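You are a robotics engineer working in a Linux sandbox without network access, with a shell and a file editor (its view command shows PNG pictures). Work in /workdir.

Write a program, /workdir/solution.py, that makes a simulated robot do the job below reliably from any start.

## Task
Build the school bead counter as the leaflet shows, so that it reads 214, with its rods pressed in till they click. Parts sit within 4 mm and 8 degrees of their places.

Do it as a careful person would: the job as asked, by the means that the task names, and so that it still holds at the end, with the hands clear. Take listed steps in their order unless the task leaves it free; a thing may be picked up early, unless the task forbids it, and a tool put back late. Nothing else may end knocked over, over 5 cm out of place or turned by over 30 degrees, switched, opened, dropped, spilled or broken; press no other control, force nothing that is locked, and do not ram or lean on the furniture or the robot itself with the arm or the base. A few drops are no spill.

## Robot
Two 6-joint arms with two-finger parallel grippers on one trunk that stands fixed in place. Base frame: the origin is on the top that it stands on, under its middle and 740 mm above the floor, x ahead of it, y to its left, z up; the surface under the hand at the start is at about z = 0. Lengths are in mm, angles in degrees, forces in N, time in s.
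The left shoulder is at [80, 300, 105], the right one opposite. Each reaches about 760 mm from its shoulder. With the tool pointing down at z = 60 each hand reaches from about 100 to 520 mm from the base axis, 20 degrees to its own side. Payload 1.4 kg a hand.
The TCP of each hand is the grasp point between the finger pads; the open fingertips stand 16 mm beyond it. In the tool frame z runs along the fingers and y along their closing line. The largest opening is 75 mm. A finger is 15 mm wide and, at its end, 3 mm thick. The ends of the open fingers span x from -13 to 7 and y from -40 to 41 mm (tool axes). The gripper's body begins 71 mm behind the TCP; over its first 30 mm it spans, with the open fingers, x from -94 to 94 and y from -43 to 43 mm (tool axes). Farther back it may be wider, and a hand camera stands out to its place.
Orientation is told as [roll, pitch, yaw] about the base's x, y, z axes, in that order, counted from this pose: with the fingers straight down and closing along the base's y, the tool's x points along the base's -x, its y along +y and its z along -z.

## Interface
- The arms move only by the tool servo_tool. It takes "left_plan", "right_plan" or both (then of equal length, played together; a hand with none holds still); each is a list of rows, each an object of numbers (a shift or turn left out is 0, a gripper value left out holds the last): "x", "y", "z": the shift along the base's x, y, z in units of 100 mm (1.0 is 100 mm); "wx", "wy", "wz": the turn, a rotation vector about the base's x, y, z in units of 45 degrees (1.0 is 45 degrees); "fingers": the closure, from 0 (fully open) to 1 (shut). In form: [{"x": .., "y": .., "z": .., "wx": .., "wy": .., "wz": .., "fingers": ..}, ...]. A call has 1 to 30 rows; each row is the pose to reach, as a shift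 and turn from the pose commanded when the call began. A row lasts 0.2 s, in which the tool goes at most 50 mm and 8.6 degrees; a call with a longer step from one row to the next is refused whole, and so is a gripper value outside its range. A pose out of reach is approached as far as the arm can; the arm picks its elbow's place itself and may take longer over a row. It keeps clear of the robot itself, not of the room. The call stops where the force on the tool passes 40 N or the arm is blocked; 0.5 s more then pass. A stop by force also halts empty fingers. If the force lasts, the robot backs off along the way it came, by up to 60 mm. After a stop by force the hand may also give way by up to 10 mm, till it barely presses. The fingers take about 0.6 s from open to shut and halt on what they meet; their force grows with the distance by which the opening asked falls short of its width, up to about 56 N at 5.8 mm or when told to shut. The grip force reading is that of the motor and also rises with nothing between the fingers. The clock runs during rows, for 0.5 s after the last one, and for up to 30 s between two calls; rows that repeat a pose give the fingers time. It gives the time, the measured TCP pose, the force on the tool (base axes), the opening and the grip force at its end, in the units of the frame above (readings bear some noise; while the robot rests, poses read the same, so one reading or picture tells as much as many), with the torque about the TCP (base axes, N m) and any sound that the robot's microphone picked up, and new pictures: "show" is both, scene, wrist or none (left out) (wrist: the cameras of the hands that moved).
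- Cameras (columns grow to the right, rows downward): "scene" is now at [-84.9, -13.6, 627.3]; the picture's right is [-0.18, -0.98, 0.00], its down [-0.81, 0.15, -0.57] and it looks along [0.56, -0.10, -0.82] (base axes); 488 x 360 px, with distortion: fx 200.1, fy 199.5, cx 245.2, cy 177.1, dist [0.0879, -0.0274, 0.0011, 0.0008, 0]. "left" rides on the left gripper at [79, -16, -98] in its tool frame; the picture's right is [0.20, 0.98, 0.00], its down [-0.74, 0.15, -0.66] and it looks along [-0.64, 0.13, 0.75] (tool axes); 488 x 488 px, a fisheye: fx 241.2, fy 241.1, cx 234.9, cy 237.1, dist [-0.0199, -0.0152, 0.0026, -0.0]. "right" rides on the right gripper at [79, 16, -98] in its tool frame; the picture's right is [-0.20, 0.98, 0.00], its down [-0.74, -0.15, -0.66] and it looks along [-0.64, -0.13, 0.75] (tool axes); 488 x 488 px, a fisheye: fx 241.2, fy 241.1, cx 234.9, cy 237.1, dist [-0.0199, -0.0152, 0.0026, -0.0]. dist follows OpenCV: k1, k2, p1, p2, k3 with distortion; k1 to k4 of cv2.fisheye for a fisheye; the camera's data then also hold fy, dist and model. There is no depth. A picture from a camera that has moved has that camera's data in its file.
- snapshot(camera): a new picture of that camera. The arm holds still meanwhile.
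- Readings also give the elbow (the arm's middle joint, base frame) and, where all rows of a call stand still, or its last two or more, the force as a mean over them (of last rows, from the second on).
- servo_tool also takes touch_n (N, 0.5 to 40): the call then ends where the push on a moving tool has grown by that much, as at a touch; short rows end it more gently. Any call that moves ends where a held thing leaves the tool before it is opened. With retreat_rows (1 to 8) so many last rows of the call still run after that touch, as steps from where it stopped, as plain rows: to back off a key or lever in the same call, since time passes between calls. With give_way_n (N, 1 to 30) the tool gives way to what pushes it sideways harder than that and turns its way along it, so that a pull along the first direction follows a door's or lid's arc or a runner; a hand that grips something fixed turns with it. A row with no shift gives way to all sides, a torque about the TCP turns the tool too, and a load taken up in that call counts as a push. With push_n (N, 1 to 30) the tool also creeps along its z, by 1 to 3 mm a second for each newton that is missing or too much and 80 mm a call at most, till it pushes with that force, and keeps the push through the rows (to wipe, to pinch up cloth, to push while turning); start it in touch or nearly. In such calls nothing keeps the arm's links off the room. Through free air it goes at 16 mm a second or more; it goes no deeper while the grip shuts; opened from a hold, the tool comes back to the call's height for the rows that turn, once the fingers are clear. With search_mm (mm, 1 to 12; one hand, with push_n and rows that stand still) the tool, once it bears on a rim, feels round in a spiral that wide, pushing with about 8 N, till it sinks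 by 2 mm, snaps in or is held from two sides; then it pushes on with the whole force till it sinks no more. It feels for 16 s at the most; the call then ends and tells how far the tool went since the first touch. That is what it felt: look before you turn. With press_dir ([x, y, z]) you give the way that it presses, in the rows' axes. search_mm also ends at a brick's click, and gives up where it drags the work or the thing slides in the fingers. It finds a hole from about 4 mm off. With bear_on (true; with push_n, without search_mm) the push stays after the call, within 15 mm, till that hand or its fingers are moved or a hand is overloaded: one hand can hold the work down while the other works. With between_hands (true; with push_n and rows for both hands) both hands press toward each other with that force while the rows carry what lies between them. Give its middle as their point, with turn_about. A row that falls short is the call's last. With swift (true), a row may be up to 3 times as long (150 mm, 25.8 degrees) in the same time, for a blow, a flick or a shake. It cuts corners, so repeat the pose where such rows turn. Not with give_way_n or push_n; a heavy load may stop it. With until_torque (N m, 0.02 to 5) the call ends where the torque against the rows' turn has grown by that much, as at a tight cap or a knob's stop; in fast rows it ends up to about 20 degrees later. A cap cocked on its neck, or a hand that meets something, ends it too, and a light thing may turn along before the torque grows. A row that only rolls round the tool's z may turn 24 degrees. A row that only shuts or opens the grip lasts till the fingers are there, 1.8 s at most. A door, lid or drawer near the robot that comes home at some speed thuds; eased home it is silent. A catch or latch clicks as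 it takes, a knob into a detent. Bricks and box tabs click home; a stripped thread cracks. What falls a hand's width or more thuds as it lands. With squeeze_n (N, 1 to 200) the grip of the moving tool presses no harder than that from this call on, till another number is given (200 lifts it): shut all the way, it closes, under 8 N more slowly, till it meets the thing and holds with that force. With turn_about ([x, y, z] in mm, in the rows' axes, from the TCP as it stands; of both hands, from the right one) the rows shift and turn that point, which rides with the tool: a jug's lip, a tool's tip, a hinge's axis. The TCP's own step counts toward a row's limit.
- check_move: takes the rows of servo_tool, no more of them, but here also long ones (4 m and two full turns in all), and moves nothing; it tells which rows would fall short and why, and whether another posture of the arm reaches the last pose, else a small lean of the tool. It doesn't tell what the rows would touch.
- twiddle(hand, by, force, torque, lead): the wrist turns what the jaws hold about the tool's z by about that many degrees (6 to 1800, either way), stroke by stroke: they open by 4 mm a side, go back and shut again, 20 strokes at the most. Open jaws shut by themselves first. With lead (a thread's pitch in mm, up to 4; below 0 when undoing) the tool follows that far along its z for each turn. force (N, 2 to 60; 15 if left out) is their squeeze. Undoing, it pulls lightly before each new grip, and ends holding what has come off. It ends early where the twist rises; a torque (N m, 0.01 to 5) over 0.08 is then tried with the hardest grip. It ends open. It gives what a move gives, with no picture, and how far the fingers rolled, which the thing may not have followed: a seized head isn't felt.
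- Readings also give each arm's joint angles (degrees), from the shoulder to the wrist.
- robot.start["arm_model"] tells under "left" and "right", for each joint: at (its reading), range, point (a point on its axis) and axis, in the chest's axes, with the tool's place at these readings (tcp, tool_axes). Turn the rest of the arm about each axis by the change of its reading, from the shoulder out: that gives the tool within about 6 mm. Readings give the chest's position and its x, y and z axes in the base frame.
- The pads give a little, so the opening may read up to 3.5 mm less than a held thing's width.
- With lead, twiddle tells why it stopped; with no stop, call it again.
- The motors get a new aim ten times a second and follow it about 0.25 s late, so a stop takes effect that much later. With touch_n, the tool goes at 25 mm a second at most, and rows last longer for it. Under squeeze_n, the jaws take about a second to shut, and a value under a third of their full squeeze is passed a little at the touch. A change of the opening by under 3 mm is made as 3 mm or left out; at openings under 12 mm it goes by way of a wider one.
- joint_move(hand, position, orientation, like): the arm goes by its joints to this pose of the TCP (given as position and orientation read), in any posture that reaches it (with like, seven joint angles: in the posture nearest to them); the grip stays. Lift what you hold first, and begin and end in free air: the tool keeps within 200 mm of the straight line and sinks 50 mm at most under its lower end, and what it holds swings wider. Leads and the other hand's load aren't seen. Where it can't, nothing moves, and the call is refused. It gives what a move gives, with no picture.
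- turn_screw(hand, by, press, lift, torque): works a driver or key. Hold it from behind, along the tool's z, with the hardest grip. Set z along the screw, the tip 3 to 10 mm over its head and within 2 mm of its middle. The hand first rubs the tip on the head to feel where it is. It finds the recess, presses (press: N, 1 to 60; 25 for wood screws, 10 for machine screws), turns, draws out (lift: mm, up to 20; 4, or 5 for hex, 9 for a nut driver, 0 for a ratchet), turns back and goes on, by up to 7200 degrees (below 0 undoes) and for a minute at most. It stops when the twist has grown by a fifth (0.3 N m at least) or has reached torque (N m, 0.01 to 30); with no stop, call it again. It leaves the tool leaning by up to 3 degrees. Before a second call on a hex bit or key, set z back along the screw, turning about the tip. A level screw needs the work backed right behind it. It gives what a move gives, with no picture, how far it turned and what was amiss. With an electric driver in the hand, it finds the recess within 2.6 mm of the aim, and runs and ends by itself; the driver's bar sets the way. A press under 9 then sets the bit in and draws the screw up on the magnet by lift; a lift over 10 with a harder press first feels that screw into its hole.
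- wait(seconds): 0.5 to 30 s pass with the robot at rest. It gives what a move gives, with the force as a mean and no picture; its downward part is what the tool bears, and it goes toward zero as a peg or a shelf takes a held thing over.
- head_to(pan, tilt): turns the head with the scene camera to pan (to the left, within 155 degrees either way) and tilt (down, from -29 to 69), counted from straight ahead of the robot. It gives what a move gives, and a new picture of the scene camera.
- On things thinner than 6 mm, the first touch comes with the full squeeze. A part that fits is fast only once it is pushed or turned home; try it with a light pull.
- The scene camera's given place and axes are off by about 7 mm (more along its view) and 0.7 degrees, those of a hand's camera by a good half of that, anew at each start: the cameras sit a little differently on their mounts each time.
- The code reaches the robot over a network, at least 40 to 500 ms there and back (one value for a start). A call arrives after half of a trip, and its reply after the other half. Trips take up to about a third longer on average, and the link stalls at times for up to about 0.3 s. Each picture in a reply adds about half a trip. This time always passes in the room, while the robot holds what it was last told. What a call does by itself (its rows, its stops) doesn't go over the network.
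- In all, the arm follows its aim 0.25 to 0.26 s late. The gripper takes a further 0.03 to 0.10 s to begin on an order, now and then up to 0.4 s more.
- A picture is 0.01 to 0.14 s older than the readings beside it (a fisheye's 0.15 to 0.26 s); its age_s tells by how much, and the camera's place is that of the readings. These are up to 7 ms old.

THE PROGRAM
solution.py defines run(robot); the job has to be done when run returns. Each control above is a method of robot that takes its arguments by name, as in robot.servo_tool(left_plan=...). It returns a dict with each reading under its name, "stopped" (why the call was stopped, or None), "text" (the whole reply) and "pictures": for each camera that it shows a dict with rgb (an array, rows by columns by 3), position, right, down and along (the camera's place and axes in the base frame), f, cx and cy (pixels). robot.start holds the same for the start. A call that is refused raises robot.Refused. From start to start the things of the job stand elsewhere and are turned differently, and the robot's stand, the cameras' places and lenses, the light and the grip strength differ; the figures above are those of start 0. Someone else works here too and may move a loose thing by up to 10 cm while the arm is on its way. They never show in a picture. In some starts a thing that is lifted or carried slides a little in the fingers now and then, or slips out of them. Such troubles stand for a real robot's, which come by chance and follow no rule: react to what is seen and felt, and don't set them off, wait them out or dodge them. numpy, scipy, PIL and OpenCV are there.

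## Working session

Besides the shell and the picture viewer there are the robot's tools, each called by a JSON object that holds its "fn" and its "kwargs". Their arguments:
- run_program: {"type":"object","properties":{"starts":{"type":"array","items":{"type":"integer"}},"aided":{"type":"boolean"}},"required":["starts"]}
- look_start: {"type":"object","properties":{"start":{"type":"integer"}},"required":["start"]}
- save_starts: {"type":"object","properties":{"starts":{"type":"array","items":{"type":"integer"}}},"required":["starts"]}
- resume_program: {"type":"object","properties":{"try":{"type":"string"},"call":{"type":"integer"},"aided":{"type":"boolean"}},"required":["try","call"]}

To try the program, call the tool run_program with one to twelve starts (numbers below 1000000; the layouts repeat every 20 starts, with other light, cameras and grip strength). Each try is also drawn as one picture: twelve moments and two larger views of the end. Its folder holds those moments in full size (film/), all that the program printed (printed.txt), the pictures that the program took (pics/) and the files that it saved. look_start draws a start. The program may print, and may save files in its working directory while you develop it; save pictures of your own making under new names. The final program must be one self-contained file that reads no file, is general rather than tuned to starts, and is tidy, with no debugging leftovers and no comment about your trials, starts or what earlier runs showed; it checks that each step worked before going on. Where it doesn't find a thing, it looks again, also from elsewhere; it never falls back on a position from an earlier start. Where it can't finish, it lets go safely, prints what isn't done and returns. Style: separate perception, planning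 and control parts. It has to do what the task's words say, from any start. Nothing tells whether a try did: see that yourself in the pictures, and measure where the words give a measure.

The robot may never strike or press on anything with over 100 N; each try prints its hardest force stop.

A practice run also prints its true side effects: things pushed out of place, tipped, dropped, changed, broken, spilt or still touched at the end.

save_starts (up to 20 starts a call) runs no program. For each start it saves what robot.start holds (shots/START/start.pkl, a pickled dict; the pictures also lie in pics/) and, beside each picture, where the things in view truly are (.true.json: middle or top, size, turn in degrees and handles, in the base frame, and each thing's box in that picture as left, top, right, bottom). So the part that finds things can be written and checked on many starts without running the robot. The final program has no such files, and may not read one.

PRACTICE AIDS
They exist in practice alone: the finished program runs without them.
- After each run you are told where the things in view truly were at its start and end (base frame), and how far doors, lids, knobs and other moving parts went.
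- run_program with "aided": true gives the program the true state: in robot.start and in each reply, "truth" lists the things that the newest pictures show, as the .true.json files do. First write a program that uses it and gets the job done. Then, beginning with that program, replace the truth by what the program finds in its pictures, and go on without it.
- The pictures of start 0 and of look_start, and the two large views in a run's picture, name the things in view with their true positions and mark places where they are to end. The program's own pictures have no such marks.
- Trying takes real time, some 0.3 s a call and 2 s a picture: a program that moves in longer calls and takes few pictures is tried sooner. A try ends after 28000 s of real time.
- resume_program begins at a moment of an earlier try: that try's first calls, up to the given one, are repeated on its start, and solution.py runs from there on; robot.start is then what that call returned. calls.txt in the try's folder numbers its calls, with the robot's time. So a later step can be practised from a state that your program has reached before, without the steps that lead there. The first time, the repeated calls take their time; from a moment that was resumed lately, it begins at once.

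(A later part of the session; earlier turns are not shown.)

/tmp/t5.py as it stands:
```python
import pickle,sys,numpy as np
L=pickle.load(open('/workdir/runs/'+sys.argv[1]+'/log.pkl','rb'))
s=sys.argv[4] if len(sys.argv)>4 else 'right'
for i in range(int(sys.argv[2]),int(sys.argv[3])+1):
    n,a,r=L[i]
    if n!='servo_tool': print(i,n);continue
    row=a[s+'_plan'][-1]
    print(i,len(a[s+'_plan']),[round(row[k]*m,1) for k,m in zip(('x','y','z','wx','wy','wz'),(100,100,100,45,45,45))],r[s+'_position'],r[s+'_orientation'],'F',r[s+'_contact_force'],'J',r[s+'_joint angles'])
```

{"fn": "run_program", "kwargs": {"starts": [150,151,152,153,154,155,157,158,160,161,162,163], "aided": true}}

```text
start 150: the program ran to its end; ended at 589 s after 348 calls; force stops 0; side effects: none; picture: runs/028_start150/film.png
truly, at the start (base frame, mm): bead counter base middle [246.0, -182.0, 15.0], turned -4.0 degrees; red bead middle [131.0, 47.0, 7.0], turned 27.0 degrees; red bead middle [185.0, 2.0, 11.0], turned -90.0 degrees; yellow bead middle [250.0, 180.0, 7.0], turned 30.0 degrees; green bead middle [185.0, 185.0, 7.0], turned 10.0 degrees; green bead middle [241.0, 74.0, 11.0], turned -90.0 degrees; green bead middle [241.0, 26.0, 11.0], turned -90.0 degrees; green bead middle [241.0, -22.0, 11.0], turned -90.0 degrees; blue top rail middle [187.0, -422.0, 13.0], turned -91.0 degrees; wooden counter rod middle [261.0, -369.0, 81.0], turned -91.0 degrees; wooden counter rod middle [259.0, -424.0, 81.0], turned -91.0 degrees; wooden counter rod middle [258.0, -479.0, 81.0], turned -91.0 degrees; teal t-shirt middle [277.0, 320.0, 36.0], its own corners (two of the hem, then the upper outer ends) [[277.0, 239.0, 2.0], [266.0, 313.0, 1.0], [371.0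, 368.0, 1.0], [194.0, 265.0, 1.0]], the middle of its top edge [291.0, 403.0, 5.0], 19% lying open; bead counter leaflet middle [518.0, -196.0, 133.0], turned -76.0 degrees; sealed plug carton middle [578.0, 425.0, 45.0], turned -84.0 degrees; white rod tray middle [219.0, -423.0, 15.0], turned -91.0 degrees
truly, at the end (base frame, mm): bead counter base middle [246.0, -182.0, 15.0], turned -4.0 degrees; red bead middle [186.0, -178.0, 50.0], turned -112.0 degrees; red bead middle [186.0, -178.0, 37.0], turned -94.0 degrees; yellow bead middle [246.0, -183.0, 37.0], turned -49.0 degrees; green bead middle [305.0, -186.0, 76.0], turned -53.0 degrees; green bead middle [306.0, -186.0, 63.0], turned -95.0 degrees; green bead middle [306.0, -186.0, 50.0], turned -109.0 degrees; green bead middle [306.0, -186.0, 37.0], turned -109.0 degrees; blue top rail middle [244.0, -182.0, 159.0], turned -4.0 degrees; wooden counter rod middle [185.0, -178.0, 85.0], turned -34.0 degrees; wooden counter rod middle [245.0, -182.0, 85.0], turned -34.0 degrees; white rod tray middle [220.0, -423.0, 15.0], turned -91.0 degrees; teal t-shirt middle [277.0, 320.0, 36.0], its own corners (two of the hem, then the upper outer ends) [[277.0, 239.0, 2.0], [266.0, 313.0, 1.0], [371.0, 368.0, 1.0], [194.0, 265.0, 1.0]], the middle of its top edge [291.0, 403.0, 5.0], 19% lying open; blue shorts middle [282.0, -709.0, 32.0], its own corners (two of the hem, then the upper outer ends) [[246.0, -748.0, 1.0], [362.0, -722.0, 1.0], [316.0, -674.0, 4.0], [284.0, -651.0, 1.0]], the middle of its top edge [311.0, -605.0, 20.0], 23% lying open; sealed plug carton middle [578.0, 425.0, 45.0], turned -84.0 degrees; bead counter leaflet middle [518.0, -196.0, 133.0], turned -76.0 degrees
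[346] The bead counter is built and reads 214.
calls 349 pics 74 cpu 87

start 151: the program ran to its end; ended at 480 s after 335 calls; force stops 0; side effects: none; picture: runs/028_start151/film.png
truly, at the start (base frame, mm): bead counter base middle [247.0, -127.0, 15.0], turned 83.0 degrees; red bead middle [175.0, 140.0, 7.0], turned -85.0 degrees; red bead middle [235.0, 52.0, 11.0], turned -90.0 degrees; yellow bead middle [277.0, 229.0, 7.0], turned 111.0 degrees; green bead middle [291.0, 172.0, 11.0], turned -90.0 degrees; green bead middle [221.0, 231.0, 7.0], turned 107.0 degrees; green bead middle [291.0, 76.0, 11.0], turned -90.0 degrees; green bead middle [291.0, 28.0, 11.0], turned -90.0 degrees; blue top rail middle [268.0, -388.0, 13.0], turned -101.0 degrees; wooden counter rod middle [316.0, -334.0, 81.0], turned -95.0 degrees; wooden counter rod middle [311.0, -388.0, 81.0], turned -95.0 degrees; wooden counter rod middle [307.0, -443.0, 81.0], turned -95.0 degrees; teal t-shirt middle [327.0, 369.0, 37.0], its own corners (two of the hem, then the upper outer ends) [[327.0, 289.0, 2.0], [316.0, 363.0, 1.0], [421.0, 418.0, 1.0], [244.0, 315.0, 1.0]], the middle of its top edge [341.0, 453.0, 5.0], 19% lying open; white rod tray middle [272.0, -385.0, 15.0], turned -95.0 degrees; bead counter leaflet middle [558.0, -140.0, 133.0], turned -91.0 degrees; white bead tray middle [263.0, 100.0, 7.0], turned -90.0 degrees
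truly, at the end (base frame, mm): bead counter base middle [247.0, -127.0, 15.0], turned 83.0 degrees; red bead middle [239.0, -186.0, 50.0], turned -46.0 degrees; red bead middle [240.0, -186.0, 37.0], turned -81.0 degrees; yellow bead middle [247.0, -127.0, 37.0], turned 59.0 degrees; green bead middle [255.0, -68.0, 63.0], turned -81.0 degrees; green bead middle [255.0, -68.0, 76.0], turned 69.0 degrees; green bead middle [255.0, -68.0, 50.0], turned -66.0 degrees; green bead middle [254.0, -68.0, 37.0], turned -81.0 degrees; blue top rail middle [247.0, -129.0, 159.0], turned 82.0 degrees; wooden counter rod middle [255.0, -68.0, 85.0], turned -36.0 degrees; wooden counter rod middle [247.0, -128.0, 85.0], turned -37.0 degrees; wooden counter rod middle [239.0, -187.0, 85.0], turned -22.0 degrees; teal t-shirt middle [327.0, 369.0, 37.0], its own corners (two of the hem, then the upper outer ends) [[327.0, 289.0, 2.0], [316.0, 363.0, 1.0], [421.0, 418.0, 1.0], [244.0, 315.0, 1.0]], the middle of its top edge [341.0, 453.0, 5.0], 19% lying open; white rod tray middle [272.0, -384.0, 15.0], turned -95.0 degrees; blue shorts middle [332.0, -659.0, 32.0], its own corners (two of the hem, then the upper outer ends) [[296.0, -698.0, 1.0], [412.0, -672.0, 1.0], [366.0, -624.0, 4.0], [334.0, -601.0, 1.0]], the middle of its top edge [361.0, -555.0, 20.0], 23% lying open; sealed plug carton middle [628.0, 475.0, 45.0], turned -84.0 degrees
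[332] The bead counter is built and reads 214.
calls 336 pics 74 cpu 87

start 152: the program ran to its end; ended at 528 s after 355 calls; force stops 0; side effects: none; picture: runs/028_start152/film.png
truly, at the start (base frame, mm): bead counter base middle [190.0, -168.0, 15.0], turned 22.0 degrees; red bead middle [235.0, 148.0, 11.0], turned -90.0 degrees; red bead middle [235.0, 52.0, 11.0], turned -90.0 degrees; yellow bead middle [303.0, 138.0, 11.0], turned 159.0 degrees; green bead middle [301.0, 234.0, 7.0], turned -57.0 degrees; green bead middle [178.0, 122.0, 7.0], turned -177.0 degrees; green bead middle [291.0, 76.0, 11.0], turned -90.0 degrees; green bead middle [291.0, 28.0, 11.0], turned -90.0 degrees; blue top rail middle [264.0, -370.0, 13.0], turned -88.0 degrees; wooden counter rod middle [317.0, -326.0, 81.0], turned -97.0 degrees; wooden counter rod middle [310.0, -380.0, 81.0], turned -97.0 degrees; wooden counter rod middle [303.0, -435.0, 81.0], turned -97.0 degrees; teal t-shirt middle [327.0, 369.0, 37.0], its own corners (two of the hem, then the upper outer ends) [[327.0, 289.0, 2.0], [316.0, 363.0, 1.0], [421.0, 418.0, 1.0], [244.0, 315.0, 1.0]], the middle of its top edge [341.0, 453.0, 5.0], 19% lying open; white rod tray middle [271.0, -375.0, 15.0], turned -97.0 degrees; bead counter leaflet middle [578.0, -145.0, 133.0], turned -101.0 degrees; white bead tray middle [263.0, 100.0, 7.0], turned -90.0 degrees
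truly, at the end (base frame, mm): bead counter base middle [190.0, -168.0, 15.0], turned 22.0 degrees; red bead middle [135.0, -191.0, 50.0], turned -84.0 degrees; red bead middle [135.0, -191.0, 37.0], turned -84.0 degrees; yellow bead middle [190.0, -169.0, 37.0], turned 92.0 degrees; green bead middle [245.0, -146.0, 76.0], turned 160.0 degrees; green bead middle [246.0, -146.0, 63.0], turned -139.0 degrees; green bead middle [246.0, -146.0, 50.0], turned -82.0 degrees; green bead middle [246.0, -146.0, 37.0], turned -98.0 degrees; blue top rail middle [188.0, -169.0, 159.0], turned -158.0 degrees; wooden counter rod middle [245.0, -146.0, 85.0], turned -53.0 degrees; wooden counter rod middle [189.0, -169.0, 85.0], turned -24.0 degrees; wooden counter rod middle [134.0, -191.0, 85.0], turned -23.0 degrees; teal t-shirt middle [327.0, 369.0, 37.0], its own corners (two of the hem, then the upper outer ends) [[327.0, 289.0, 2.0], [316.0, 363.0, 1.0], [421.0, 418.0, 1.0], [244.0, 315.0, 1.0]], the middle of its top edge [341.0, 453.0, 5.0], 19% lying open; white rod tray middle [271.0, -375.0, 15.0], turned -97.0 degrees; blue shorts middle [332.0, -659.0, 32.0], its own corners (two of the hem, then the upper outer ends) [[296.0, -698.0, 1.0], [412.0, -672.0, 1.0], [366.0, -624.0, 4.0], [334.0, -601.0, 1.0]], the middle of its top edge [361.0, -555.0, 20.0], 23% lying open; sealed plug carton middle [628.0, 475.0, 45.0], turned -84.0 degrees
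[352] The bead counter is built and reads 214.
calls 356 pics 74 cpu 89

start 153: the program ran to its end; ended at 533 s after 367 calls; force stops 0; side effects: none; picture: runs/028_start153/film.png
truly, at the start (base frame, mm): bead counter base middle [285.0, -204.0, 15.0], turned 41.0 degrees; red bead middle [201.0, 182.0, 7.0], turned -5.0 degrees; red bead middle [235.0, 2.0, 11.0], turned -90.0 degrees; yellow bead middle [235.0, 50.0, 11.0], turned -90.0 degrees; green bead middle [166.0, 73.0, 7.0], turned -50.0 degrees; green bead middle [298.0, 184.0, 7.0], turned -89.0 degrees; green bead middle [291.0, 26.0, 11.0], turned -90.0 degrees; green bead middle [291.0, -22.0, 11.0], turned -90.0 degrees; blue top rail middle [234.0, -435.0, 13.0], turned -87.0 degrees; wooden counter rod middle [303.0, -376.0, 81.0], turned -87.0 degrees; wooden counter rod middle [306.0, -431.0, 81.0], turned -87.0 degrees; wooden counter rod middle [309.0, -486.0, 81.0], turned -87.0 degrees; teal t-shirt middle [327.0, 320.0, 36.0], its own corners (two of the hem, then the upper outer ends) [[327.0, 239.0, 2.0], [316.0, 313.0, 1.0], [421.0, 368.0, 1.0], [244.0, 265.0, 1.0]], the middle of its top edge [341.0, 403.0, 5.0], 19% lying open; blue shorts middle [332.0, -709.0, 32.0], its own corners (two of the hem, then the upper outer ends) [[296.0, -748.0, 1.0], [412.0, -722.0, 1.0], [366.0, -674.0, 4.0], [334.0, -651.0, 1.0]], the middle of its top edge [361.0, -605.0, 20.0], 23% lying open; white rod tray middle [266.0, -433.0, 15.0], turned -87.0 degrees; sealed plug carton middle [628.0, 425.0, 45.0], turned -84.0 degrees
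truly, at the end (base frame, mm): bead counter base middle [285.0, -204.0, 15.0], turned 41.0 degrees; red bead middle [239.0, -244.0, 50.0], turned -83.0 degrees; red bead middle [240.0, -243.0, 37.0], turned -123.0 degrees; yellow bead middle [284.0, -204.0, 37.0], turned -108.0 degrees; green bead middle [330.0, -165.0, 63.0], turned -100.0 degrees; green bead middle [330.0, -164.0, 76.0], turned -152.0 degrees; green bead middle [330.0, -165.0, 50.0], turned -121.0 degrees; green bead middle [330.0, -164.0, 37.0], turned -107.0 degrees; blue top rail middle [285.0, -204.0, 159.0], turned 41.0 degrees; wooden counter rod middle [330.0, -165.0, 85.0], turned -49.0 degrees; wooden counter rod middle [284.0, -204.0, 85.0], turned -34.0 degrees; wooden counter rod middle [239.0, -244.0, 85.0], turned -35.0 degrees; white rod tray middle [266.0, -433.0, 15.0], turned -87.0 degrees; teal t-shirt middle [327.0, 320.0, 36.0], its own corners (two of the hem, then the upper outer ends) [[327.0, 239.0, 2.0], [316.0, 313.0, 1.0], [421.0, 368.0, 1.0], [244.0, 265.0, 1.0]], the middle of its top edge [341.0, 403.0, 5.0], 19% lying open; blue shorts middle [332.0, -709.0, 32.0], its own corners (two of the hem, then the upper outer ends) [[296.0, -748.0, 1.0], [412.0, -722.0, 1.0], [366.0, -674.0, 4.0], [334.0, -651.0, 1.0]], the middle of its top edge [361.0, -605.0, 20.0], 23% lying open; sealed plug carton middle [628.0, 425.0, 45.0], turned -84.0 degrees
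[160] threading a red bead: the right arm is held up
[244] threading a green bead: the green bead lies otherwise than planned
[365] The bead counter is built and reads 214.
calls 368 pics 78 cpu 87

start 154: the program ran to its end; ended at 468 s after 302 calls; force stops 0; side effects: none; picture: runs/028_start154/film.png
truly, at the start (base frame, mm): bead counter base middle [282.0, -141.0, 15.0], turned -87.0 degrees; red bead middle [235.0, 148.0, 11.0], turned -90.0 degrees; red bead middle [235.0, 52.0, 11.0], turned -90.0 degrees; yellow bead middle [178.0, 176.0, 7.0], turned 161.0 degrees; green bead middle [291.0, 172.0, 11.0], turned -90.0 degrees; green bead middle [291.0, 124.0, 11.0], turned -90.0 degrees; green bead middle [291.0, 76.0, 11.0], turned -90.0 degrees; green bead middle [291.0, 28.0, 11.0], turned -90.0 degrees; blue top rail middle [244.0, -398.0, 13.0], turned -88.0 degrees; wooden counter rod middle [314.0, -340.0, 81.0], turned -88.0 degrees; wooden counter rod middle [316.0, -395.0, 81.0], turned -88.0 degrees; wooden counter rod middle [318.0, -450.0, 81.0], turned -88.0 degrees; teal t-shirt middle [327.0, 369.0, 37.0], its own corners (two of the hem, then the upper outer ends) [[327.0, 289.0, 2.0], [316.0, 363.0, 1.0], [421.0, 418.0, 1.0], [244.0, 315.0, 1.0]], the middle of its top edge [341.0, 453.0, 5.0], 19% lying open; white rod tray middle [276.0, -397.0, 15.0], turned -88.0 degrees; bead counter leaflet middle [617.0, -149.0, 133.0], turned -88.0 degrees; white bead tray middle [263.0, 100.0, 7.0], turned -90.0 degrees
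truly, at the end (base frame, mm): bead counter base middle [282.0, -141.0, 15.0], turned -87.0 degrees; red bead middle [278.0, -82.0, 50.0], turned -72.0 degrees; red bead middle [278.0, -82.0, 37.0], turned -72.0 degrees; yellow bead middle [282.0, -142.0, 37.0], turned -166.0 degrees; green bead middle [286.0, -202.0, 76.0], turned -117.0 degrees; green bead middle [287.0, -201.0, 63.0], turned -118.0 degrees; green bead middle [286.0, -201.0, 50.0], turned -117.0 degrees; green bead middle [286.0, -201.0, 37.0], turned -117.0 degrees; blue top rail middle [283.0, -143.0, 159.0], turned 95.0 degrees; wooden counter rod middle [278.0, -82.0, 85.0], turned -27.0 degrees; wooden counter rod middle [283.0, -142.0, 85.0], turned -27.0 degrees; wooden counter rod middle [287.0, -202.0, 85.0], turned -41.0 degrees; teal t-shirt middle [327.0, 369.0, 37.0], its own corners (two of the hem, then the upper outer ends) [[327.0, 289.0, 2.0], [316.0, 363.0, 1.0], [421.0, 418.0, 1.0], [244.0, 315.0, 1.0]], the middle of its top edge [341.0, 453.0, 5.0], 19% lying open; white rod tray middle [276.0, -397.0, 15.0], turned -88.0 degrees; blue shorts middle [332.0, -659.0, 32.0], its own corners (two of the hem, then the upper outer ends) [[296.0, -698.0, 1.0], [412.0, -672.0, 1.0], [366.0, -624.0, 4.0], [334.0, -601.0, 1.0]], the middle of its top edge [361.0, -555.0, 20.0], 23% lying open; sealed plug carton middle [628.0, 475.0, 45.0], turned -84.0 degrees
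[300] The bead counter is built and reads 214.
calls 303 pics 71 cpu 92

start 155: the program ran to its end; ended at 555 s after 315 calls; force stops 0; side effects: none; picture: runs/028_start155/film.png
truly, at the start (base frame, mm): bead counter base middle [240.0, -86.0, 15.0], turned 173.0 degrees; red bead middle [187.0, 226.0, 7.0], turned 143.0 degrees; red bead middle [235.0, 52.0, 11.0], turned -90.0 degrees; yellow bead middle [168.0, 98.0, 7.0], turned 140.0 degrees; green bead middle [259.0, 239.0, 7.0], turned 99.0 degrees; green bead middle [291.0, 124.0, 11.0], turned -90.0 degrees; green bead middle [291.0, 76.0, 11.0], turned -90.0 degrees; green bead middle [291.0, 28.0, 11.0], turned -90.0 degrees; blue top rail middle [237.0, -399.0, 13.0], turned -85.0 degrees; wooden counter rod middle [304.0, -338.0, 81.0], turned -85.0 degrees; wooden counter rod middle [309.0, -393.0, 81.0], turned -85.0 degrees; wooden counter rod middle [314.0, -448.0, 81.0], turned -85.0 degrees; teal t-shirt middle [327.0, 369.0, 37.0], its own corners (two of the hem, then the upper outer ends) [[327.0, 289.0, 2.0], [316.0, 363.0, 1.0], [421.0, 418.0, 1.0], [244.0, 315.0, 1.0]], the middle of its top edge [341.0, 453.0, 5.0], 19% lying open; bead counter leaflet middle [560.0, -242.0, 133.0], turned -90.0 degrees; white rod tray middle [269.0, -396.0, 15.0], turned -85.0 degrees; white bead tray middle [263.0, 100.0, 7.0], turned -90.0 degrees
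truly, at the end (base frame, mm): bead counter base middle [240.0, -86.0, 15.0], turned 173.0 degrees; red bead middle [299.0, -93.0, 50.0], turned 89.0 degrees; red bead middle [300.0, -92.0, 37.0], turned -83.0 degrees; yellow bead middle [241.0, -86.0, 37.0], turned -169.0 degrees; green bead middle [180.0, -78.0, 76.0], turned 91.0 degrees; green bead middle [180.0, -78.0, 63.0], turned -53.0 degrees; green bead middle [181.0, -78.0, 50.0], turned -68.0 degrees; green bead middle [180.0, -79.0, 37.0], turned -81.0 degrees; blue top rail middle [239.0, -85.0, 159.0], turned -6.0 degrees; wooden counter rod middle [180.0, -78.0, 85.0], turned -7.0 degrees; wooden counter rod middle [240.0, -85.0, 85.0], turned -6.0 degrees; wooden counter rod middle [299.0, -92.0, 85.0], turned -22.0 degrees; teal t-shirt middle [327.0, 369.0, 37.0], its own corners (two of the hem, then the upper outer ends) [[327.0, 289.0, 2.0], [316.0, 363.0, 1.0], [421.0, 418.0, 1.0], [244.0, 315.0, 1.0]], the middle of its top edge [341.0, 453.0, 5.0], 19% lying open; white rod tray middle [269.0, -397.0, 15.0], turned -85.0 degrees; blue shorts middle [332.0, -659.0, 32.0], its own corners (two of the hem, then the upper outer ends) [[296.0, -698.0, 1.0], [412.0, -672.0, 1.0], [366.0, -624.0, 4.0], [334.0, -601.0, 1.0]], the middle of its top edge [361.0, -555.0, 20.0], 23% lying open; bead counter leaflet middle [560.0, -242.0, 133.0], turned -90.0 degrees
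[312] The bead counter is built and reads 214.
calls 316 pics 72 cpu 89

start 157: the program ran to its end; ended at 501 s after 336 calls; force stops 0; side effects: none; picture: runs/028_start157/film.png
truly, at the start (base frame, mm): bead counter base middle [244.0, -149.0, 15.0], turned 29.0 degrees; red bead middle [235.0, 148.0, 11.0], turned -90.0 degrees; red bead middle [235.0, 52.0, 11.0], turned -90.0 degrees; yellow bead middle [235.0, 100.0, 11.0], turned -90.0 degrees; green bead middle [166.0, 131.0, 7.0], turned -166.0 degrees; green bead middle [307.0, 236.0, 7.0], turned 88.0 degrees; green bead middle [291.0, 76.0, 11.0], turned -90.0 degrees; green bead middle [291.0, 28.0, 11.0], turned -90.0 degrees; blue top rail middle [238.0, -373.0, 13.0], turned -94.0 degrees; wooden counter rod middle [313.0, -323.0, 81.0], turned -94.0 degrees; wooden counter rod middle [310.0, -378.0, 81.0], turned -94.0 degrees; wooden counter rod middle [306.0, -433.0, 81.0], turned -94.0 degrees; teal t-shirt middle [327.0, 369.0, 37.0], its own corners (two of the hem, then the upper outer ends) [[327.0, 289.0, 2.0], [316.0, 363.0, 1.0], [421.0, 418.0, 1.0], [244.0, 315.0, 1.0]], the middle of its top edge [341.0, 453.0, 5.0], 19% lying open; white rod tray middle [270.0, -375.0, 15.0], turned -94.0 degrees; bead counter leaflet middle [614.0, -143.0, 133.0], turned -91.0 degrees; white bead tray middle [263.0, 100.0, 7.0], turned -90.0 degrees
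truly, at the end (base frame, mm): bead counter base middle [244.0, -149.0, 15.0], turned 29.0 degrees; red bead middle [191.0, -178.0, 50.0], turned -91.0 degrees; red bead middle [191.0, -178.0, 37.0], turned -91.0 degrees; yellow bead middle [244.0, -149.0, 37.0], turned -76.0 degrees; green bead middle [297.0, -120.0, 63.0], turned 73.0 degrees; green bead middle [297.0, -120.0, 76.0], turned 13.0 degrees; green bead middle [297.0, -120.0, 50.0], turned -77.0 degrees; green bead middle [296.0, -120.0, 37.0], turned -91.0 degrees; blue top rail middle [243.0, -151.0, 159.0], turned 29.0 degrees; wooden counter rod middle [296.0, -121.0, 85.0], turned -47.0 degrees; wooden counter rod middle [244.0, -150.0, 85.0], turned -31.0 degrees; wooden counter rod middle [191.0, -179.0, 85.0], turned -16.0 degrees; teal t-shirt middle [327.0, 369.0, 37.0], its own corners (two of the hem, then the upper outer ends) [[327.0, 289.0, 2.0], [316.0, 363.0, 1.0], [421.0, 418.0, 1.0], [244.0, 315.0, 1.0]], the middle of its top edge [341.0, 453.0, 5.0], 19% lying open; white rod tray middle [270.0, -375.0, 15.0], turned -94.0 degrees; blue shorts middle [332.0, -659.0, 32.0], its own corners (two of the hem, then the upper outer ends) [[296.0, -698.0, 1.0], [412.0, -672.0, 1.0], [366.0, -624.0, 4.0], [334.0, -601.0, 1.0]], the middle of its top edge [361.0, -555.0, 20.0], 23% lying open; sealed plug carton middle [628.0, 475.0, 45.0], turned -84.0 degrees
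[334] The bead counter is built and reads 214.
calls 337 pics 77 cpu 90

start 158: the program ran to its end; ended at 552 s after 363 calls; force stops 0; side effects: none; picture: runs/028_start158/film.png
truly, at the start (base frame, mm): bead counter base middle [236.0, -130.0, 15.0], turned -36.0 degrees; red bead middle [237.0, 183.0, 11.0], turned 24.0 degrees; red bead middle [235.0, 52.0, 11.0], turned -90.0 degrees; yellow bead middle [171.0, 187.0, 7.0], turned 110.0 degrees; green bead middle [291.0, 172.0, 11.0], turned -90.0 degrees; green bead middle [291.0, 124.0, 11.0], turned -90.0 degrees; green bead middle [291.0, 76.0, 11.0], turned -90.0 degrees; green bead middle [291.0, 28.0, 11.0], turned -90.0 degrees; blue top rail middle [243.0, -405.0, 13.0], turned -82.0 degrees; wooden counter rod middle [307.0, -341.0, 81.0], turned -82.0 degrees; wooden counter rod middle [314.0, -396.0, 81.0], turned -82.0 degrees; wooden counter rod middle [322.0, -450.0, 81.0], turned -82.0 degrees; teal t-shirt middle [327.0, 369.0, 37.0], its own corners (two of the hem, then the upper outer ends) [[327.0, 289.0, 2.0], [316.0, 363.0, 1.0], [421.0, 418.0, 1.0], [244.0, 315.0, 1.0]], the middle of its top edge [341.0, 453.0, 5.0], 19% lying open; white rod tray middle [275.0, -401.0, 15.0], turned -82.0 degrees; bead counter leaflet middle [560.0, -154.0, 133.0], turned -101.0 degrees; white bead tray middle [263.0, 100.0, 7.0], turned -90.0 degrees
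truly, at the end (base frame, mm): bead counter base middle [236.0, -130.0, 15.0], turned -36.0 degrees; red bead middle [187.0, -95.0, 50.0], turned -14.0 degrees; red bead middle [187.0, -95.0, 37.0], turned -67.0 degrees; yellow bead middle [236.0, -130.0, 37.0], turned 44.0 degrees; green bead middle [285.0, -165.0, 76.0], turned -126.0 degrees; green bead middle [285.0, -165.0, 37.0], turned -112.0 degrees; blue top rail middle [234.0, -129.0, 159.0], turned -35.0 degrees; wooden counter rod middle [186.0, -95.0, 85.0], turned -21.0 degrees; wooden counter rod middle [235.0, -130.0, 85.0], turned -21.0 degrees; wooden counter rod middle [284.0, -164.0, 85.0], turned -36.0 degrees; teal t-shirt middle [327.0, 369.0, 37.0], its own corners (two of the hem, then the upper outer ends) [[327.0, 289.0, 2.0], [316.0, 363.0, 1.0], [421.0, 418.0, 1.0], [244.0, 315.0, 1.0]], the middle of its top edge [341.0, 453.0, 5.0], 19% lying open; white rod tray middle [275.0, -401.0, 15.0], turned -82.0 degrees; blue shorts middle [332.0, -659.0, 32.0], its own corners (two of the hem, then the upper outer ends) [[296.0, -698.0, 1.0], [412.0, -672.0, 1.0], [366.0, -624.0, 4.0], [334.0, -601.0, 1.0]], the middle of its top edge [361.0, -555.0, 20.0], 23% lying open; sealed plug carton middle [628.0, 475.0, 45.0], turned -84.0 degrees; white bead tray middle [264.0, 100.0, 7.0], turned -90.0 degrees
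[274] threading a green bead: the green bead lies otherwise than planned
[361] The bead counter is built and reads 214.
calls 364 pics 77 cpu 93

start 160: the program ran to its end; ended at 453 s after 339 calls; force stops 0; side effects: none; picture: runs/028_start160/film.png
truly, at the start (base frame, mm): bead counter base middle [239.0, -201.0, 15.0], turned -23.0 degrees; red bead middle [119.0, 154.0, 7.0], turned -70.0 degrees; red bead middle [185.0, 2.0, 11.0], turned -90.0 degrees; yellow bead middle [200.0, 182.0, 7.0], turned 8.0 degrees; green bead middle [257.0, 179.0, 7.0], turned -72.0 degrees; green bead middle [176.0, 101.0, 11.0], turned 90.0 degrees; green bead middle [241.0, 26.0, 11.0], turned -90.0 degrees; green bead middle [241.0, -22.0, 11.0], turned -90.0 degrees; blue top rail middle [188.0, -428.0, 13.0], turned -88.0 degrees; wooden counter rod middle [258.0, -370.0, 81.0], turned -88.0 degrees; wooden counter rod middle [260.0, -425.0, 81.0], turned -88.0 degrees; wooden counter rod middle [262.0, -480.0, 81.0], turned -88.0 degrees; blue shorts middle [282.0, -709.0, 32.0], its own corners (two of the hem, then the upper outer ends) [[246.0, -748.0, 1.0], [362.0, -722.0, 1.0], [316.0, -674.0, 4.0], [284.0, -651.0, 1.0]], the middle of its top edge [311.0, -605.0, 20.0], 23% lying open; teal t-shirt middle [277.0, 320.0, 36.0], its own corners (two of the hem, then the upper outer ends) [[277.0, 239.0, 2.0], [266.0, 313.0, 1.0], [371.0, 368.0, 1.0], [194.0, 265.0, 1.0]], the middle of its top edge [291.0, 403.0, 5.0], 19% lying open; white rod tray middle [220.0, -427.0, 15.0], turned -88.0 degrees; sealed plug carton middle [578.0, 425.0, 45.0], turned -84.0 degrees
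truly, at the end (base frame, mm): bead counter base middle [239.0, -201.0, 15.0], turned -23.0 degrees; red bead middle [183.0, -179.0, 50.0], turned 179.0 degrees; red bead middle [184.0, -179.0, 37.0], turned -97.0 degrees; yellow bead middle [238.0, -201.0, 37.0], turned -59.0 degrees; green bead middle [294.0, -225.0, 76.0], turned -139.0 degrees; green bead middle [294.0, -225.0, 63.0], turned 114.0 degrees; green bead middle [294.0, -225.0, 50.0], turned -98.0 degrees; green bead middle [294.0, -225.0, 37.0], turned -127.0 degrees; blue top rail middle [237.0, -202.0, 159.0], turned -22.0 degrees; wooden counter rod middle [183.0, -179.0, 85.0], turned -38.0 degrees; wooden counter rod middle [238.0, -202.0, 85.0], turned -38.0 degrees; wooden counter rod middle [293.0, -225.0, 85.0], turned -23.0 degrees; white rod tray middle [221.0, -427.0, 15.0], turned -88.0 degrees; teal t-shirt middle [277.0, 320.0, 36.0], its own corners (two of the hem, then the upper outer ends) [[277.0, 239.0, 2.0], [266.0, 313.0, 1.0], [371.0, 368.0, 1.0], [194.0, 265.0, 1.0]], the middle of its top edge [291.0, 403.0, 5.0], 19% lying open; blue shorts middle [282.0, -709.0, 32.0], its own corners (two of the hem, then the upper outer ends) [[246.0, -748.0, 1.0], [362.0, -722.0, 1.0], [316.0, -674.0, 4.0], [284.0, -651.0, 1.0]], the middle of its top edge [311.0, -605.0, 20.0], 23% lying open; sealed plug carton middle [578.0, 425.0, 45.0], turned -84.0 degrees
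[337] The bead counter is built and reads 214.
calls 340 pics 71 cpu 85

start 161: the program ran to its end; ended at 651 s after 384 calls; force stops 0; side effects: none; picture: runs/028_start161/film.png
truly, at the start (base frame, mm): bead counter base middle [291.0, -162.0, 15.0], turned -124.0 degrees; red bead middle [307.0, 227.0, 7.0], turned -118.0 degrees; red bead middle [311.0, 72.0, 11.0], turned 0.0 degrees; yellow bead middle [263.0, 72.0, 11.0], turned 0.0 degrees; green bead middle [183.0, 232.0, 7.0], turned -27.0 degrees; green bead middle [239.0, 128.0, 11.0], turned 0.0 degrees; green bead middle [287.0, 128.0, 11.0], turned 0.0 degrees; green bead middle [335.0, 128.0, 11.0], turned 0.0 degrees; blue top rail middle [241.0, -390.0, 13.0], turned -90.0 degrees; wooden counter rod middle [313.0, -335.0, 81.0], turned -90.0 degrees; wooden counter rod middle [313.0, -390.0, 81.0], turned -90.0 degrees; wooden counter rod middle [313.0, -445.0, 81.0], turned -90.0 degrees; teal t-shirt middle [327.0, 369.0, 37.0], its own corners (two of the hem, then the upper outer ends) [[327.0, 289.0, 2.0], [316.0, 363.0, 1.0], [421.0, 418.0, 1.0], [244.0, 315.0, 1.0]], the middle of its top edge [341.0, 453.0, 5.0], 19% lying open; white rod tray middle [273.0, -390.0, 15.0], turned -90.0 degrees; white bead tray middle [263.0, 100.0, 7.0], turned 0.0 degrees; bead counter leaflet middle [562.0, -51.0, 133.0], turned -80.0 degrees
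truly, at the end (base frame, mm): bead counter base middle [291.0, -162.0, 15.0], turned -124.0 degrees; red bead middle [324.0, -112.0, 50.0], turned -137.0 degrees; red bead middle [324.0, -112.0, 37.0], turned -4.0 degrees; yellow bead middle [291.0, -161.0, 37.0], turned -34.0 degrees; green bead middle [257.0, -212.0, 76.0], turned -73.0 degrees; green bead middle [258.0, -212.0, 37.0], turned -18.0 degrees; green bead middle [258.0, -212.0, 50.0], turned -18.0 degrees; green bead middle [258.0, -212.0, 63.0], turned -19.0 degrees; blue top rail middle [291.0, -162.0, 159.0], turned 56.0 degrees; wooden counter rod middle [324.0, -112.0, 85.0], turned -34.0 degrees; wooden counter rod middle [291.0, -162.0, 85.0], turned -48.0 degrees; wooden counter rod middle [257.0, -212.0, 85.0], turned -34.0 degrees; teal t-shirt middle [327.0, 369.0, 37.0], its own corners (two of the hem, then the upper outer ends) [[327.0, 289.0, 2.0], [316.0, 363.0, 1.0], [421.0, 418.0, 1.0], [244.0, 315.0, 1.0]], the middle of its top edge [341.0, 453.0, 5.0], 19% lying open; white rod tray middle [273.0, -390.0, 15.0], turned -90.0 degrees; blue shorts middle [332.0, -659.0, 32.0], its own corners (two of the hem, then the upper outer ends) [[296.0, -698.0, 1.0], [412.0, -672.0, 1.0], [366.0, -624.0, 4.0], [334.0, -601.0, 1.0]], the middle of its top edge [361.0, -555.0, 20.0], 23% lying open; sealed plug carton middle [628.0, 475.0, 45.0], turned -84.0 degrees
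[310] setting the rail on: the right arm was stopped: stopped in row 9 (right hand): the held thing left the tool; the commanded pose is now the measured one
[382] The bead counter is built and reads 214.
calls 385 pics 84 cpu 116

start 162: the program ran to its end; ended at 616 s after 366 calls; force stops 0; side effects: none; picture: runs/028_start162/film.png
truly, at the start (base frame, mm): bead counter base middle [191.0, -39.0, 15.0], turned 133.0 degrees; red bead middle [228.0, 276.0, 11.0], turned 29.0 degrees; red bead middle [235.0, 152.0, 11.0], turned -90.0 degrees; yellow bead middle [235.0, 200.0, 11.0], turned -90.0 degrees; green bead middle [169.0, 202.0, 7.0], turned -153.0 degrees; green bead middle [290.0, 244.0, 11.0], turned 81.0 degrees; green bead middle [291.0, 176.0, 11.0], turned -90.0 degrees; green bead middle [291.0, 128.0, 11.0], turned -90.0 degrees; blue top rail middle [241.0, -290.0, 13.0], turned -90.0 degrees; wooden counter rod middle [313.0, -235.0, 81.0], turned -90.0 degrees; wooden counter rod middle [313.0, -290.0, 81.0], turned -89.0 degrees; wooden counter rod middle [313.0, -345.0, 81.0], turned -90.0 degrees; white rod tray middle [273.0, -290.0, 15.0], turned -90.0 degrees; white bead tray middle [263.0, 200.0, 7.0], turned -90.0 degrees; teal t-shirt middle [327.0, 469.0, 37.0], its own corners (two of the hem, then the upper outer ends) [[327.0, 389.0, 2.0], [316.0, 463.0, 1.0], [421.0, 518.0, 1.0], [244.0, 415.0, 1.0]], the middle of its top edge [341.0, 553.0, 5.0], 19% lying open; blue shorts middle [332.0, -559.0, 32.0], its own corners (two of the hem, then the upper outer ends) [[296.0, -598.0, 1.0], [412.0, -572.0, 1.0], [366.0, -524.0, 4.0], [334.0, -501.0, 1.0]], the middle of its top edge [361.0,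 -455.0, 20.0], 23% lying open
truly, at the end (base frame, mm): bead counter base middle [191.0, -39.0, 15.0], turned 133.0 degrees; red bead middle [231.0, -84.0, 50.0], turned -77.0 degrees; red bead middle [231.0, -84.0, 37.0], turned -77.0 degrees; yellow bead middle [191.0, -39.0, 37.0], turned -77.0 degrees; green bead middle [150.0, 5.0, 50.0], turned 129.0 degrees; green bead middle [150.0, 5.0, 76.0], turned 19.0 degrees; green bead middle [149.0, 5.0, 63.0], turned -95.0 degrees; green bead middle [149.0, 4.0, 37.0], turned -63.0 degrees; blue top rail middle [190.0, -39.0, 159.0], turned -48.0 degrees; wooden counter rod middle [150.0, 5.0, 85.0], turned -33.0 degrees; wooden counter rod middle [190.0, -39.0, 85.0], turned -30.0 degrees; wooden counter rod middle [231.0, -83.0, 85.0], turned -17.0 degrees; teal t-shirt middle [327.0, 469.0, 37.0], its own corners (two of the hem, then the upper outer ends) [[327.0, 389.0, 2.0], [316.0, 463.0, 1.0], [421.0, 518.0, 1.0], [244.0, 415.0, 1.0]], the middle of its top edge [341.0, 553.0, 5.0], 19% lying open; blue shorts middle [332.0, -559.0, 32.0], its own corners (two of the hem, then the upper outer ends) [[296.0, -598.0, 1.0], [412.0, -572.0, 1.0], [366.0, -524.0, 4.0], [334.0, -501.0, 1.0]], the middle of its top edge [361.0, -455.0, 20.0], 23% lying open; white rod tray middle [273.0, -290.0, 15.0], turned -90.0 degrees; white bead tray middle [263.0, 200.0, 7.0], turned -90.0 degrees
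[269] threading a green bead: the green bead lies otherwise than planned
[363] The bead counter is built and reads 214.
calls 367 pics 83 cpu 100

start 163: the program ran to its end; ended at 569 s after 413 calls; force stops 0; side effects: none; picture: runs/028_start163/film.png
truly, at the start (base frame, mm): bead counter base middle [234.0, -47.0, 15.0], turned 178.0 degrees; red bead middle [117.0, 221.0, 7.0], turned 39.0 degrees; red bead middle [185.0, 152.0, 11.0], turned -90.0 degrees; yellow bead middle [185.0, 200.0, 11.0], turned -90.0 degrees; green bead middle [194.0, 332.0, 7.0], turned 145.0 degrees; green bead middle [183.0, 261.0, 11.0], turned -167.0 degrees; green bead middle [241.0, 176.0, 11.0], turned -90.0 degrees; green bead middle [241.0, 128.0, 11.0], turned -90.0 degrees; blue top rail middle [194.0, -263.0, 13.0], turned 73.0 degrees; wooden counter rod middle [261.0, -223.0, 81.0], turned -86.0 degrees; wooden counter rod middle [265.0, -278.0, 81.0], turned -86.0 degrees; wooden counter rod middle [268.0, -333.0, 81.0], turned -86.0 degrees; white rod tray middle [225.0, -281.0, 15.0], turned -86.0 degrees; teal t-shirt middle [277.0, 469.0, 37.0], its own corners (two of the hem, then the upper outer ends) [[277.0, 389.0, 2.0], [266.0, 463.0, 1.0], [371.0, 518.0, 1.0], [194.0, 415.0, 1.0]], the middle of its top edge [291.0, 553.0, 5.0], 19% lying open; bead counter leaflet middle [519.0, 90.0, 133.0], turned -83.0 degrees; white bead tray middle [213.0, 200.0, 7.0], turned -90.0 degrees
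truly, at the end (base frame, mm): bead counter base middle [234.0, -47.0, 15.0], turned 178.0 degrees; red bead middle [293.0, -49.0, 50.0], turned -62.0 degrees; red bead middle [293.0, -50.0, 37.0], turned -93.0 degrees; yellow bead middle [233.0, -48.0, 37.0], turned -77.0 degrees; green bead middle [174.0, -44.0, 76.0], turned -22.0 degrees; green bead middle [175.0, -45.0, 63.0], turned 176.0 degrees; green bead middle [174.0, -45.0, 50.0], turned -63.0 degrees; green bead middle [174.0, -45.0, 37.0], turned -77.0 degrees; blue top rail middle [234.0, -48.0, 159.0], turned -3.0 degrees; wooden counter rod middle [174.0, -45.0, 85.0], turned -31.0 degrees; wooden counter rod middle [234.0, -47.0, 85.0], turned -32.0 degrees; wooden counter rod middle [294.0, -50.0, 85.0], turned -32.0 degrees; teal t-shirt middle [277.0, 469.0, 37.0], its own corners (two of the hem, then the upper outer ends) [[277.0, 389.0, 2.0], [266.0, 463.0, 1.0], [371.0, 518.0, 1.0], [194.0, 415.0, 1.0]], the middle of its top edge [291.0, 553.0, 5.0], 19% lying open; blue shorts middle [282.0, -559.0, 32.0], its own corners (two of the hem, then the upper outer ends) [[246.0, -598.0, 1.0], [362.0, -572.0, 1.0], [316.0, -524.0, 4.0], [284.0, -501.0, 1.0]], the middle of its top edge [311.0, -455.0, 20.0], 23% lying open; white rod tray middle [225.0, -281.0, 15.0], turned -86.0 degrees; white bead tray middle [214.0, 200.0, 7.0], turned -90.0 degrees
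[410] The bead counter is built and reads 214.
calls 414 pics 74 cpu 119
```

```bash
cd /workdir; for r in runs/028_*; do echo -n "${r#runs/028_start}:" $(grep -c MISSED $r/trace.txt) $(grep -c unsettled $r/trace.txt) $(grep -c "leant on" $r/trace.txt) $(grep -c "stops so far" $r/trace.txt) " | "; done; echo; awk -F'[][ ]' '$2>=300' runs/028_start161/trace.txt | cut -c1-200 | head -48; awk -F'[][ ]' '$2>=148 && $2<=168' runs/028_start153/trace.txt | cut -c1-200; python3 /tmp/t5.py 028_start153 156 161
```

```text
150: 1 3 0 0  | 151: 0 2 0 0  | 152: 0 1 0 0  | 153: 1 3 0 0  | 154: 0 1 0 0  | 155: 0 1 0 0  | 157: 2 2 0 0  | 158: 2 1 0 0  | 160: 0 1 0 0  | 161: 0 1 0 0  | 162: 0 1 0 0  | 163: 0 3 0 0  | 
[300 474s] look B99/r84/r99/r95/R99/R99/Y99/G99/G99 bt99 rt93/H99 RL98 | G [ 256.6 -211.7   75.5] e[-0.4 -0.7 -0.5] seat [ 0.3  0.5 -0.  -0.   0.   0. ]
[300 474s] == setting the rail on
[301 474s] chosen Grip r [ 240. -410.   26.] L20 d-58 m37 78.0 [10.0] rejected 0
[301 474s] PICK rail r [ 240. -410.   26.] L20 d-58 m37 o 50
[304 483s] look rt99/H98 RL99 | RL [ 240.7 -389.7   13. ] e[-0.3  0.3  0. ]
[306 485s] look rt99/H99 RL98 | RL [ 240.7 -389.8   13. ] e[-0.3  0.2  0. ]
[308 488s] grasped 25.2 [22.1  0.   2.7] [-19.3  -0.  -54. ]
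[309 488s] chosen Stance r [ 299. -146.  179.] L20 d24 m15 24.7 None rejected 0
[310 491s] HEARD None STOP stopped in row 9 (right hand): the held thing left the tool; the commanded pose is now the measured one
[310 491s] TEXT ['stopped in row 9 (right hand): the held thing left the tool; the commanded pose is now the measured one']
[310 491s] PRINT setting the rail on: the right arm was stopped: stopped in row 9 (right hand): the held thing left the tool; the commanded pose is now the measured one
[314 494s] overview [('B', [290.0, -162.0]), ('bt', [265.0, 100.0]), ('rt', [273.0, -390.0])]
[315 501s] lookout r [ 203. -395.  217.] L27 d-19 m7 at [ 233.6 -434.3   13. ]
[316 501s] look rt94/H99 RL!48 RL!60 RL!55 RL!42 RL!30 RL!42 RL!55 RL!45 RL!62 RL!49 RL!30 RL!30 RL!21 RL!22 RL!21 RL!27 RL!25 RL!24 | RL [ 233.6 -434.2   13. ] e[ 1.6 -5.2 -9. ] tilt 0 roll 0 lost Tr
[317 507s] lookout r [ 143. -436.  215.] L27 d0 m8 at [ 143.6 -434.3   13. ]
[318 507s] look rt91/H99 RL!55 RL94 RL94 RL!30 RL!30 RL99 RL!33 RL!29 RL!29 RL!30 RL!34 RL!34 RL!31 RL!37 RL!36 RL!32 RL!34 RL!30 RL99 | RL [ 231.5 -429.1   22.7] e[-0.5 -0.1  0.7] tilt 4 roll -90 los
[319 513s] lookout r [ 181. -423.  216.] L34 d38 m6 at [ 231.5 -429.1   22.7]
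[320 513s] look B92/r86/r78/r85/Y99/G95/G99 rt91/H97 RL96 | RL [ 231.9 -428.8   22.3] e[-0.1  0.2  0.3] tilt 4 roll -90 lost False true ([232.0, -429.0, 22.0], 90, [4.0, 40.0])
[320 513s] chosen NoneType None None [10.0] rejected 0
[321 513s] chosen Grip r [ 235. -452.   32.] L4 d-42 m34 74.8 [10.0] rejected 0
[321 513s] PICK rail r [ 235. -452.   32.] L4 d-42 m34 o 50
[325 534s] look rt99/H99 RL96 | RL [ 232.  -429.1   22.2] e[-0.  -0.1  0.2] tilt 4 roll -90 lost False true ([232.0, -429.0, 22.0], 90, [4.0, 40.0])
[327 536s] look rt99/H99 RL95 | RL [ 231.8 -429.4   22.2] e[-0.2 -0.4  0.2] tilt 4 roll -90 lost False true ([232.0, -429.0, 22.0], 90, [4.0, 40.0])
[330 540s] grasped 17.3 [23.9  0.   6.6] [  0.1   0.  -57.3]
[330 540s] chosen NoneType None None None rejected 0
[330 540s] PUT DOWN [array([260., -20.,  13.]), array([240., -40.,  13.]), array([240., -80.,  13.]), array([200., -20.,  13.])]
[330 540s] chosen NoneType None None None rejected 0
[330 540s] chosen NoneType None None None rejected 0
[331 540s] chosen Stance r [248. -57.  29.] L-0 d8 m25 22.7 None rejected 0
[336 557s] look RL*94 B99/r96/r96/R99/G87 | RL [238.8 -79.3  61.3] e[-1.2 -1.3  0.3] held [ 1.1  0.1  0.5 -1.6  0.1 -0.3]
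[338 561s] push 0 rest [ 0.3 -1.7 -1.2] F [-0.1 -0.1  0.1] w 17.3
[343 568s] overview [('B', [290.0, -162.0]), ('bt', [265.0, 100.0]), ('rt', [273.0, -389.0])]
[345 576s] lookout r [ 198. -116.  221.] L20 d-1 m7 at [231.  -76.5   9. ]
[346 576s] look B96/r68/r93/r88/R99/R99/Y99/G99/G90 bt99 RL!30 RL99 RL99 RL99 RL!30 RL!34 RL!37 RL!26 RL!34 RL!39 RL!18 RL!20 RL!22 RL!42 RL!37 RL!33 RL!39 RL!32 RL!38 RL99 | RL [232.  -76.2   9. ] e[
[350 594s] lookout l [169.   3. 214.] L34 d19 m26 at [232.  -76.2   9. ]
[351 594s] look B93/r67/r87/r84/R99/R99/Y95/G99/G99 bt99 RL99 | RL [232.3 -76.3   9. ] e[-0.7 -0.3  0. ] tilt 0 roll 0 lost False true ([233.0, -76.0, 9.0], 0, [0.0, 18.0])
[354 604s] chosen Grip r [243. -59.  22.] L20 d6 m50 81.8 [10.0] rejected 0
[354 604s] PICK rail r [243. -59.  22.] L20 d6 m50 o 50
[358 614s] look B99/r94/r97/R99/R99/Y74 bt98 RL90 | RL [232.  -76.4   9. ] e[-1.  -0.4  0. ] tilt 0 roll 0 lost False true ([233.0, -76.0, 9.0], 0, [0.0, 18.0])
[360 616s] look B99/r92/r98/R99/R95/Y74 bt98 RL94 | RL [231.8 -76.5   9. ] e[-1.2 -0.5  0. ] tilt 0 roll 0 lost False true ([233.0, -76.0, 9.0], 0, [0.0, 18.0])
[366 624s] grasped 25.0 [22.9 -0.   5.9] [-19.8  -0.  -53.8]
[367 624s] chosen Stance r [ 300. -146.  182.] L20 d24 m15 24.7 None rejected 0
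[370 629s] look RL*96 B99/r69/r83/R99/Y96 bt99 | B [ 290.3 -162.    15. ] e[-0.7  0.   0. ] | RL [ 289.8 -161.1  190.7] e[ 0.8  0.9 -1.3] held [-0.6 -0.   0.5  0.1 -0.3 -0.2]
[372 631s] look RL*96 B99/r67/r82/R99/Y99 bt99 | B [ 290.5 -162.    15. ] e[-0.5  0.   0. ] | RL [ 288.7 -163.6  187. ] e[ 0.7  0.4 -1. ] held [-0.6 -0.1  0.7  0.1 -0.3 -0.2]
[374 634s] look RL*94 B99/r73/R99/Y96 bt99 | B [ 290.6 -162.    15. ] e[-0.4 -0.   0. ] | RL [ 290.6 -162.5  174.3] e[ 0.6  0.5 -0.7] held [-0.6 -0.1  0.7  0.  -0.4 -0.2]
[377 638s] push 0 rest [0.6 1.3 1.3] F [0.9 0.1 1.1] w 25.0
[377 638s] entered [  1.6   0.1 -10.9]
[378 640s] push 6.0 rest [ 0.1  0.6 -1.3] F [0.9 0.3 4.6] w 25.0
[150 239s] look bt99 R79 G88 | R [196.3 187.7   6.5] e[-4.7  5.7 -0.5]
[157 246s] unsettled [-0.1  0.7 -1.6] 0.4 F [-1.4 -5.5  7.1]
[158 247s] grasped 32.2 [ 7.1 -0.  12.2] [-29.5   0.  -49.1]
[159 247s] chosen Stance r [ 243. -243.  181.] L31 d-20 m20 24.5 None rejected 0
[160 250s] PRINT threading a red bead: the right arm is held up
[164 254s] chosen Stance r [ 243. -243.  181.] L31 d-20 m20 24.5 None rejected 0
[166 259s] look R*92 B98/r78/r98/r92/R99 bt99 rt95/H99 RL99 G99 G96 | B [ 285.9 -201.8   15. ] e[0.9 2.2 0. ] | R [ 245.2 -242.   197.4] e[4.2 1.  0.4] held [-2.   0.2 -1.5 -0.1 -0.1  0. ]
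156 1 [-0.5, 0.7, -1.9, 0.0, -0.0, 0.0] [203.4, 179.3, 22.0] [-1.7, -29.3, 74.4] F [-0.9, -5.5, 6.8] J [73.9, 36.5, 0.0, 81.9, 32.2, 91.4, -0.4]
157 1 [-0.1, 0.8, -1.4, 0.0, -0.0, 0.0] [203.5, 179.3, 22.2] [-1.7, -29.3, 74.4] F [-1.4, -5.5, 7.1] J [73.9, 36.5, 0.0, 81.9, 32.2, 91.4, -0.4]
158 1 [0.0, 0.0, 0.0, 0.0, 0.0, 0.0] [204.4, 186.1, 22.3] [-1.5, -30.5, 74.4] F [-0.7, -4.0, 4.3] J [73.9, 37.0, 0.0, 81.5, 30.9, 91.2, -0.5]
159 check_move
160 11 [-0.6, -2.0, 184.1, 2.9, -0.8, -0.0] [205.0, 183.2, 180.6] [-1.6, -31.2, 74.5] F [1.2, 3.1, 1.6] J [73.8, 38.6, 0.0, 42.5, 67.7, 91.2, -0.6]
161 4 [1.2, -0.9, -25.8, -2.3, 0.5, 0.0] [205.2, 181.2, 164.1] [-1.7, -29.8, 74.4] F [0.5, -0.3, -0.9] J [73.7, 37.9, 0.0, 47.2, 65.1, 91.3, -0.6]
```

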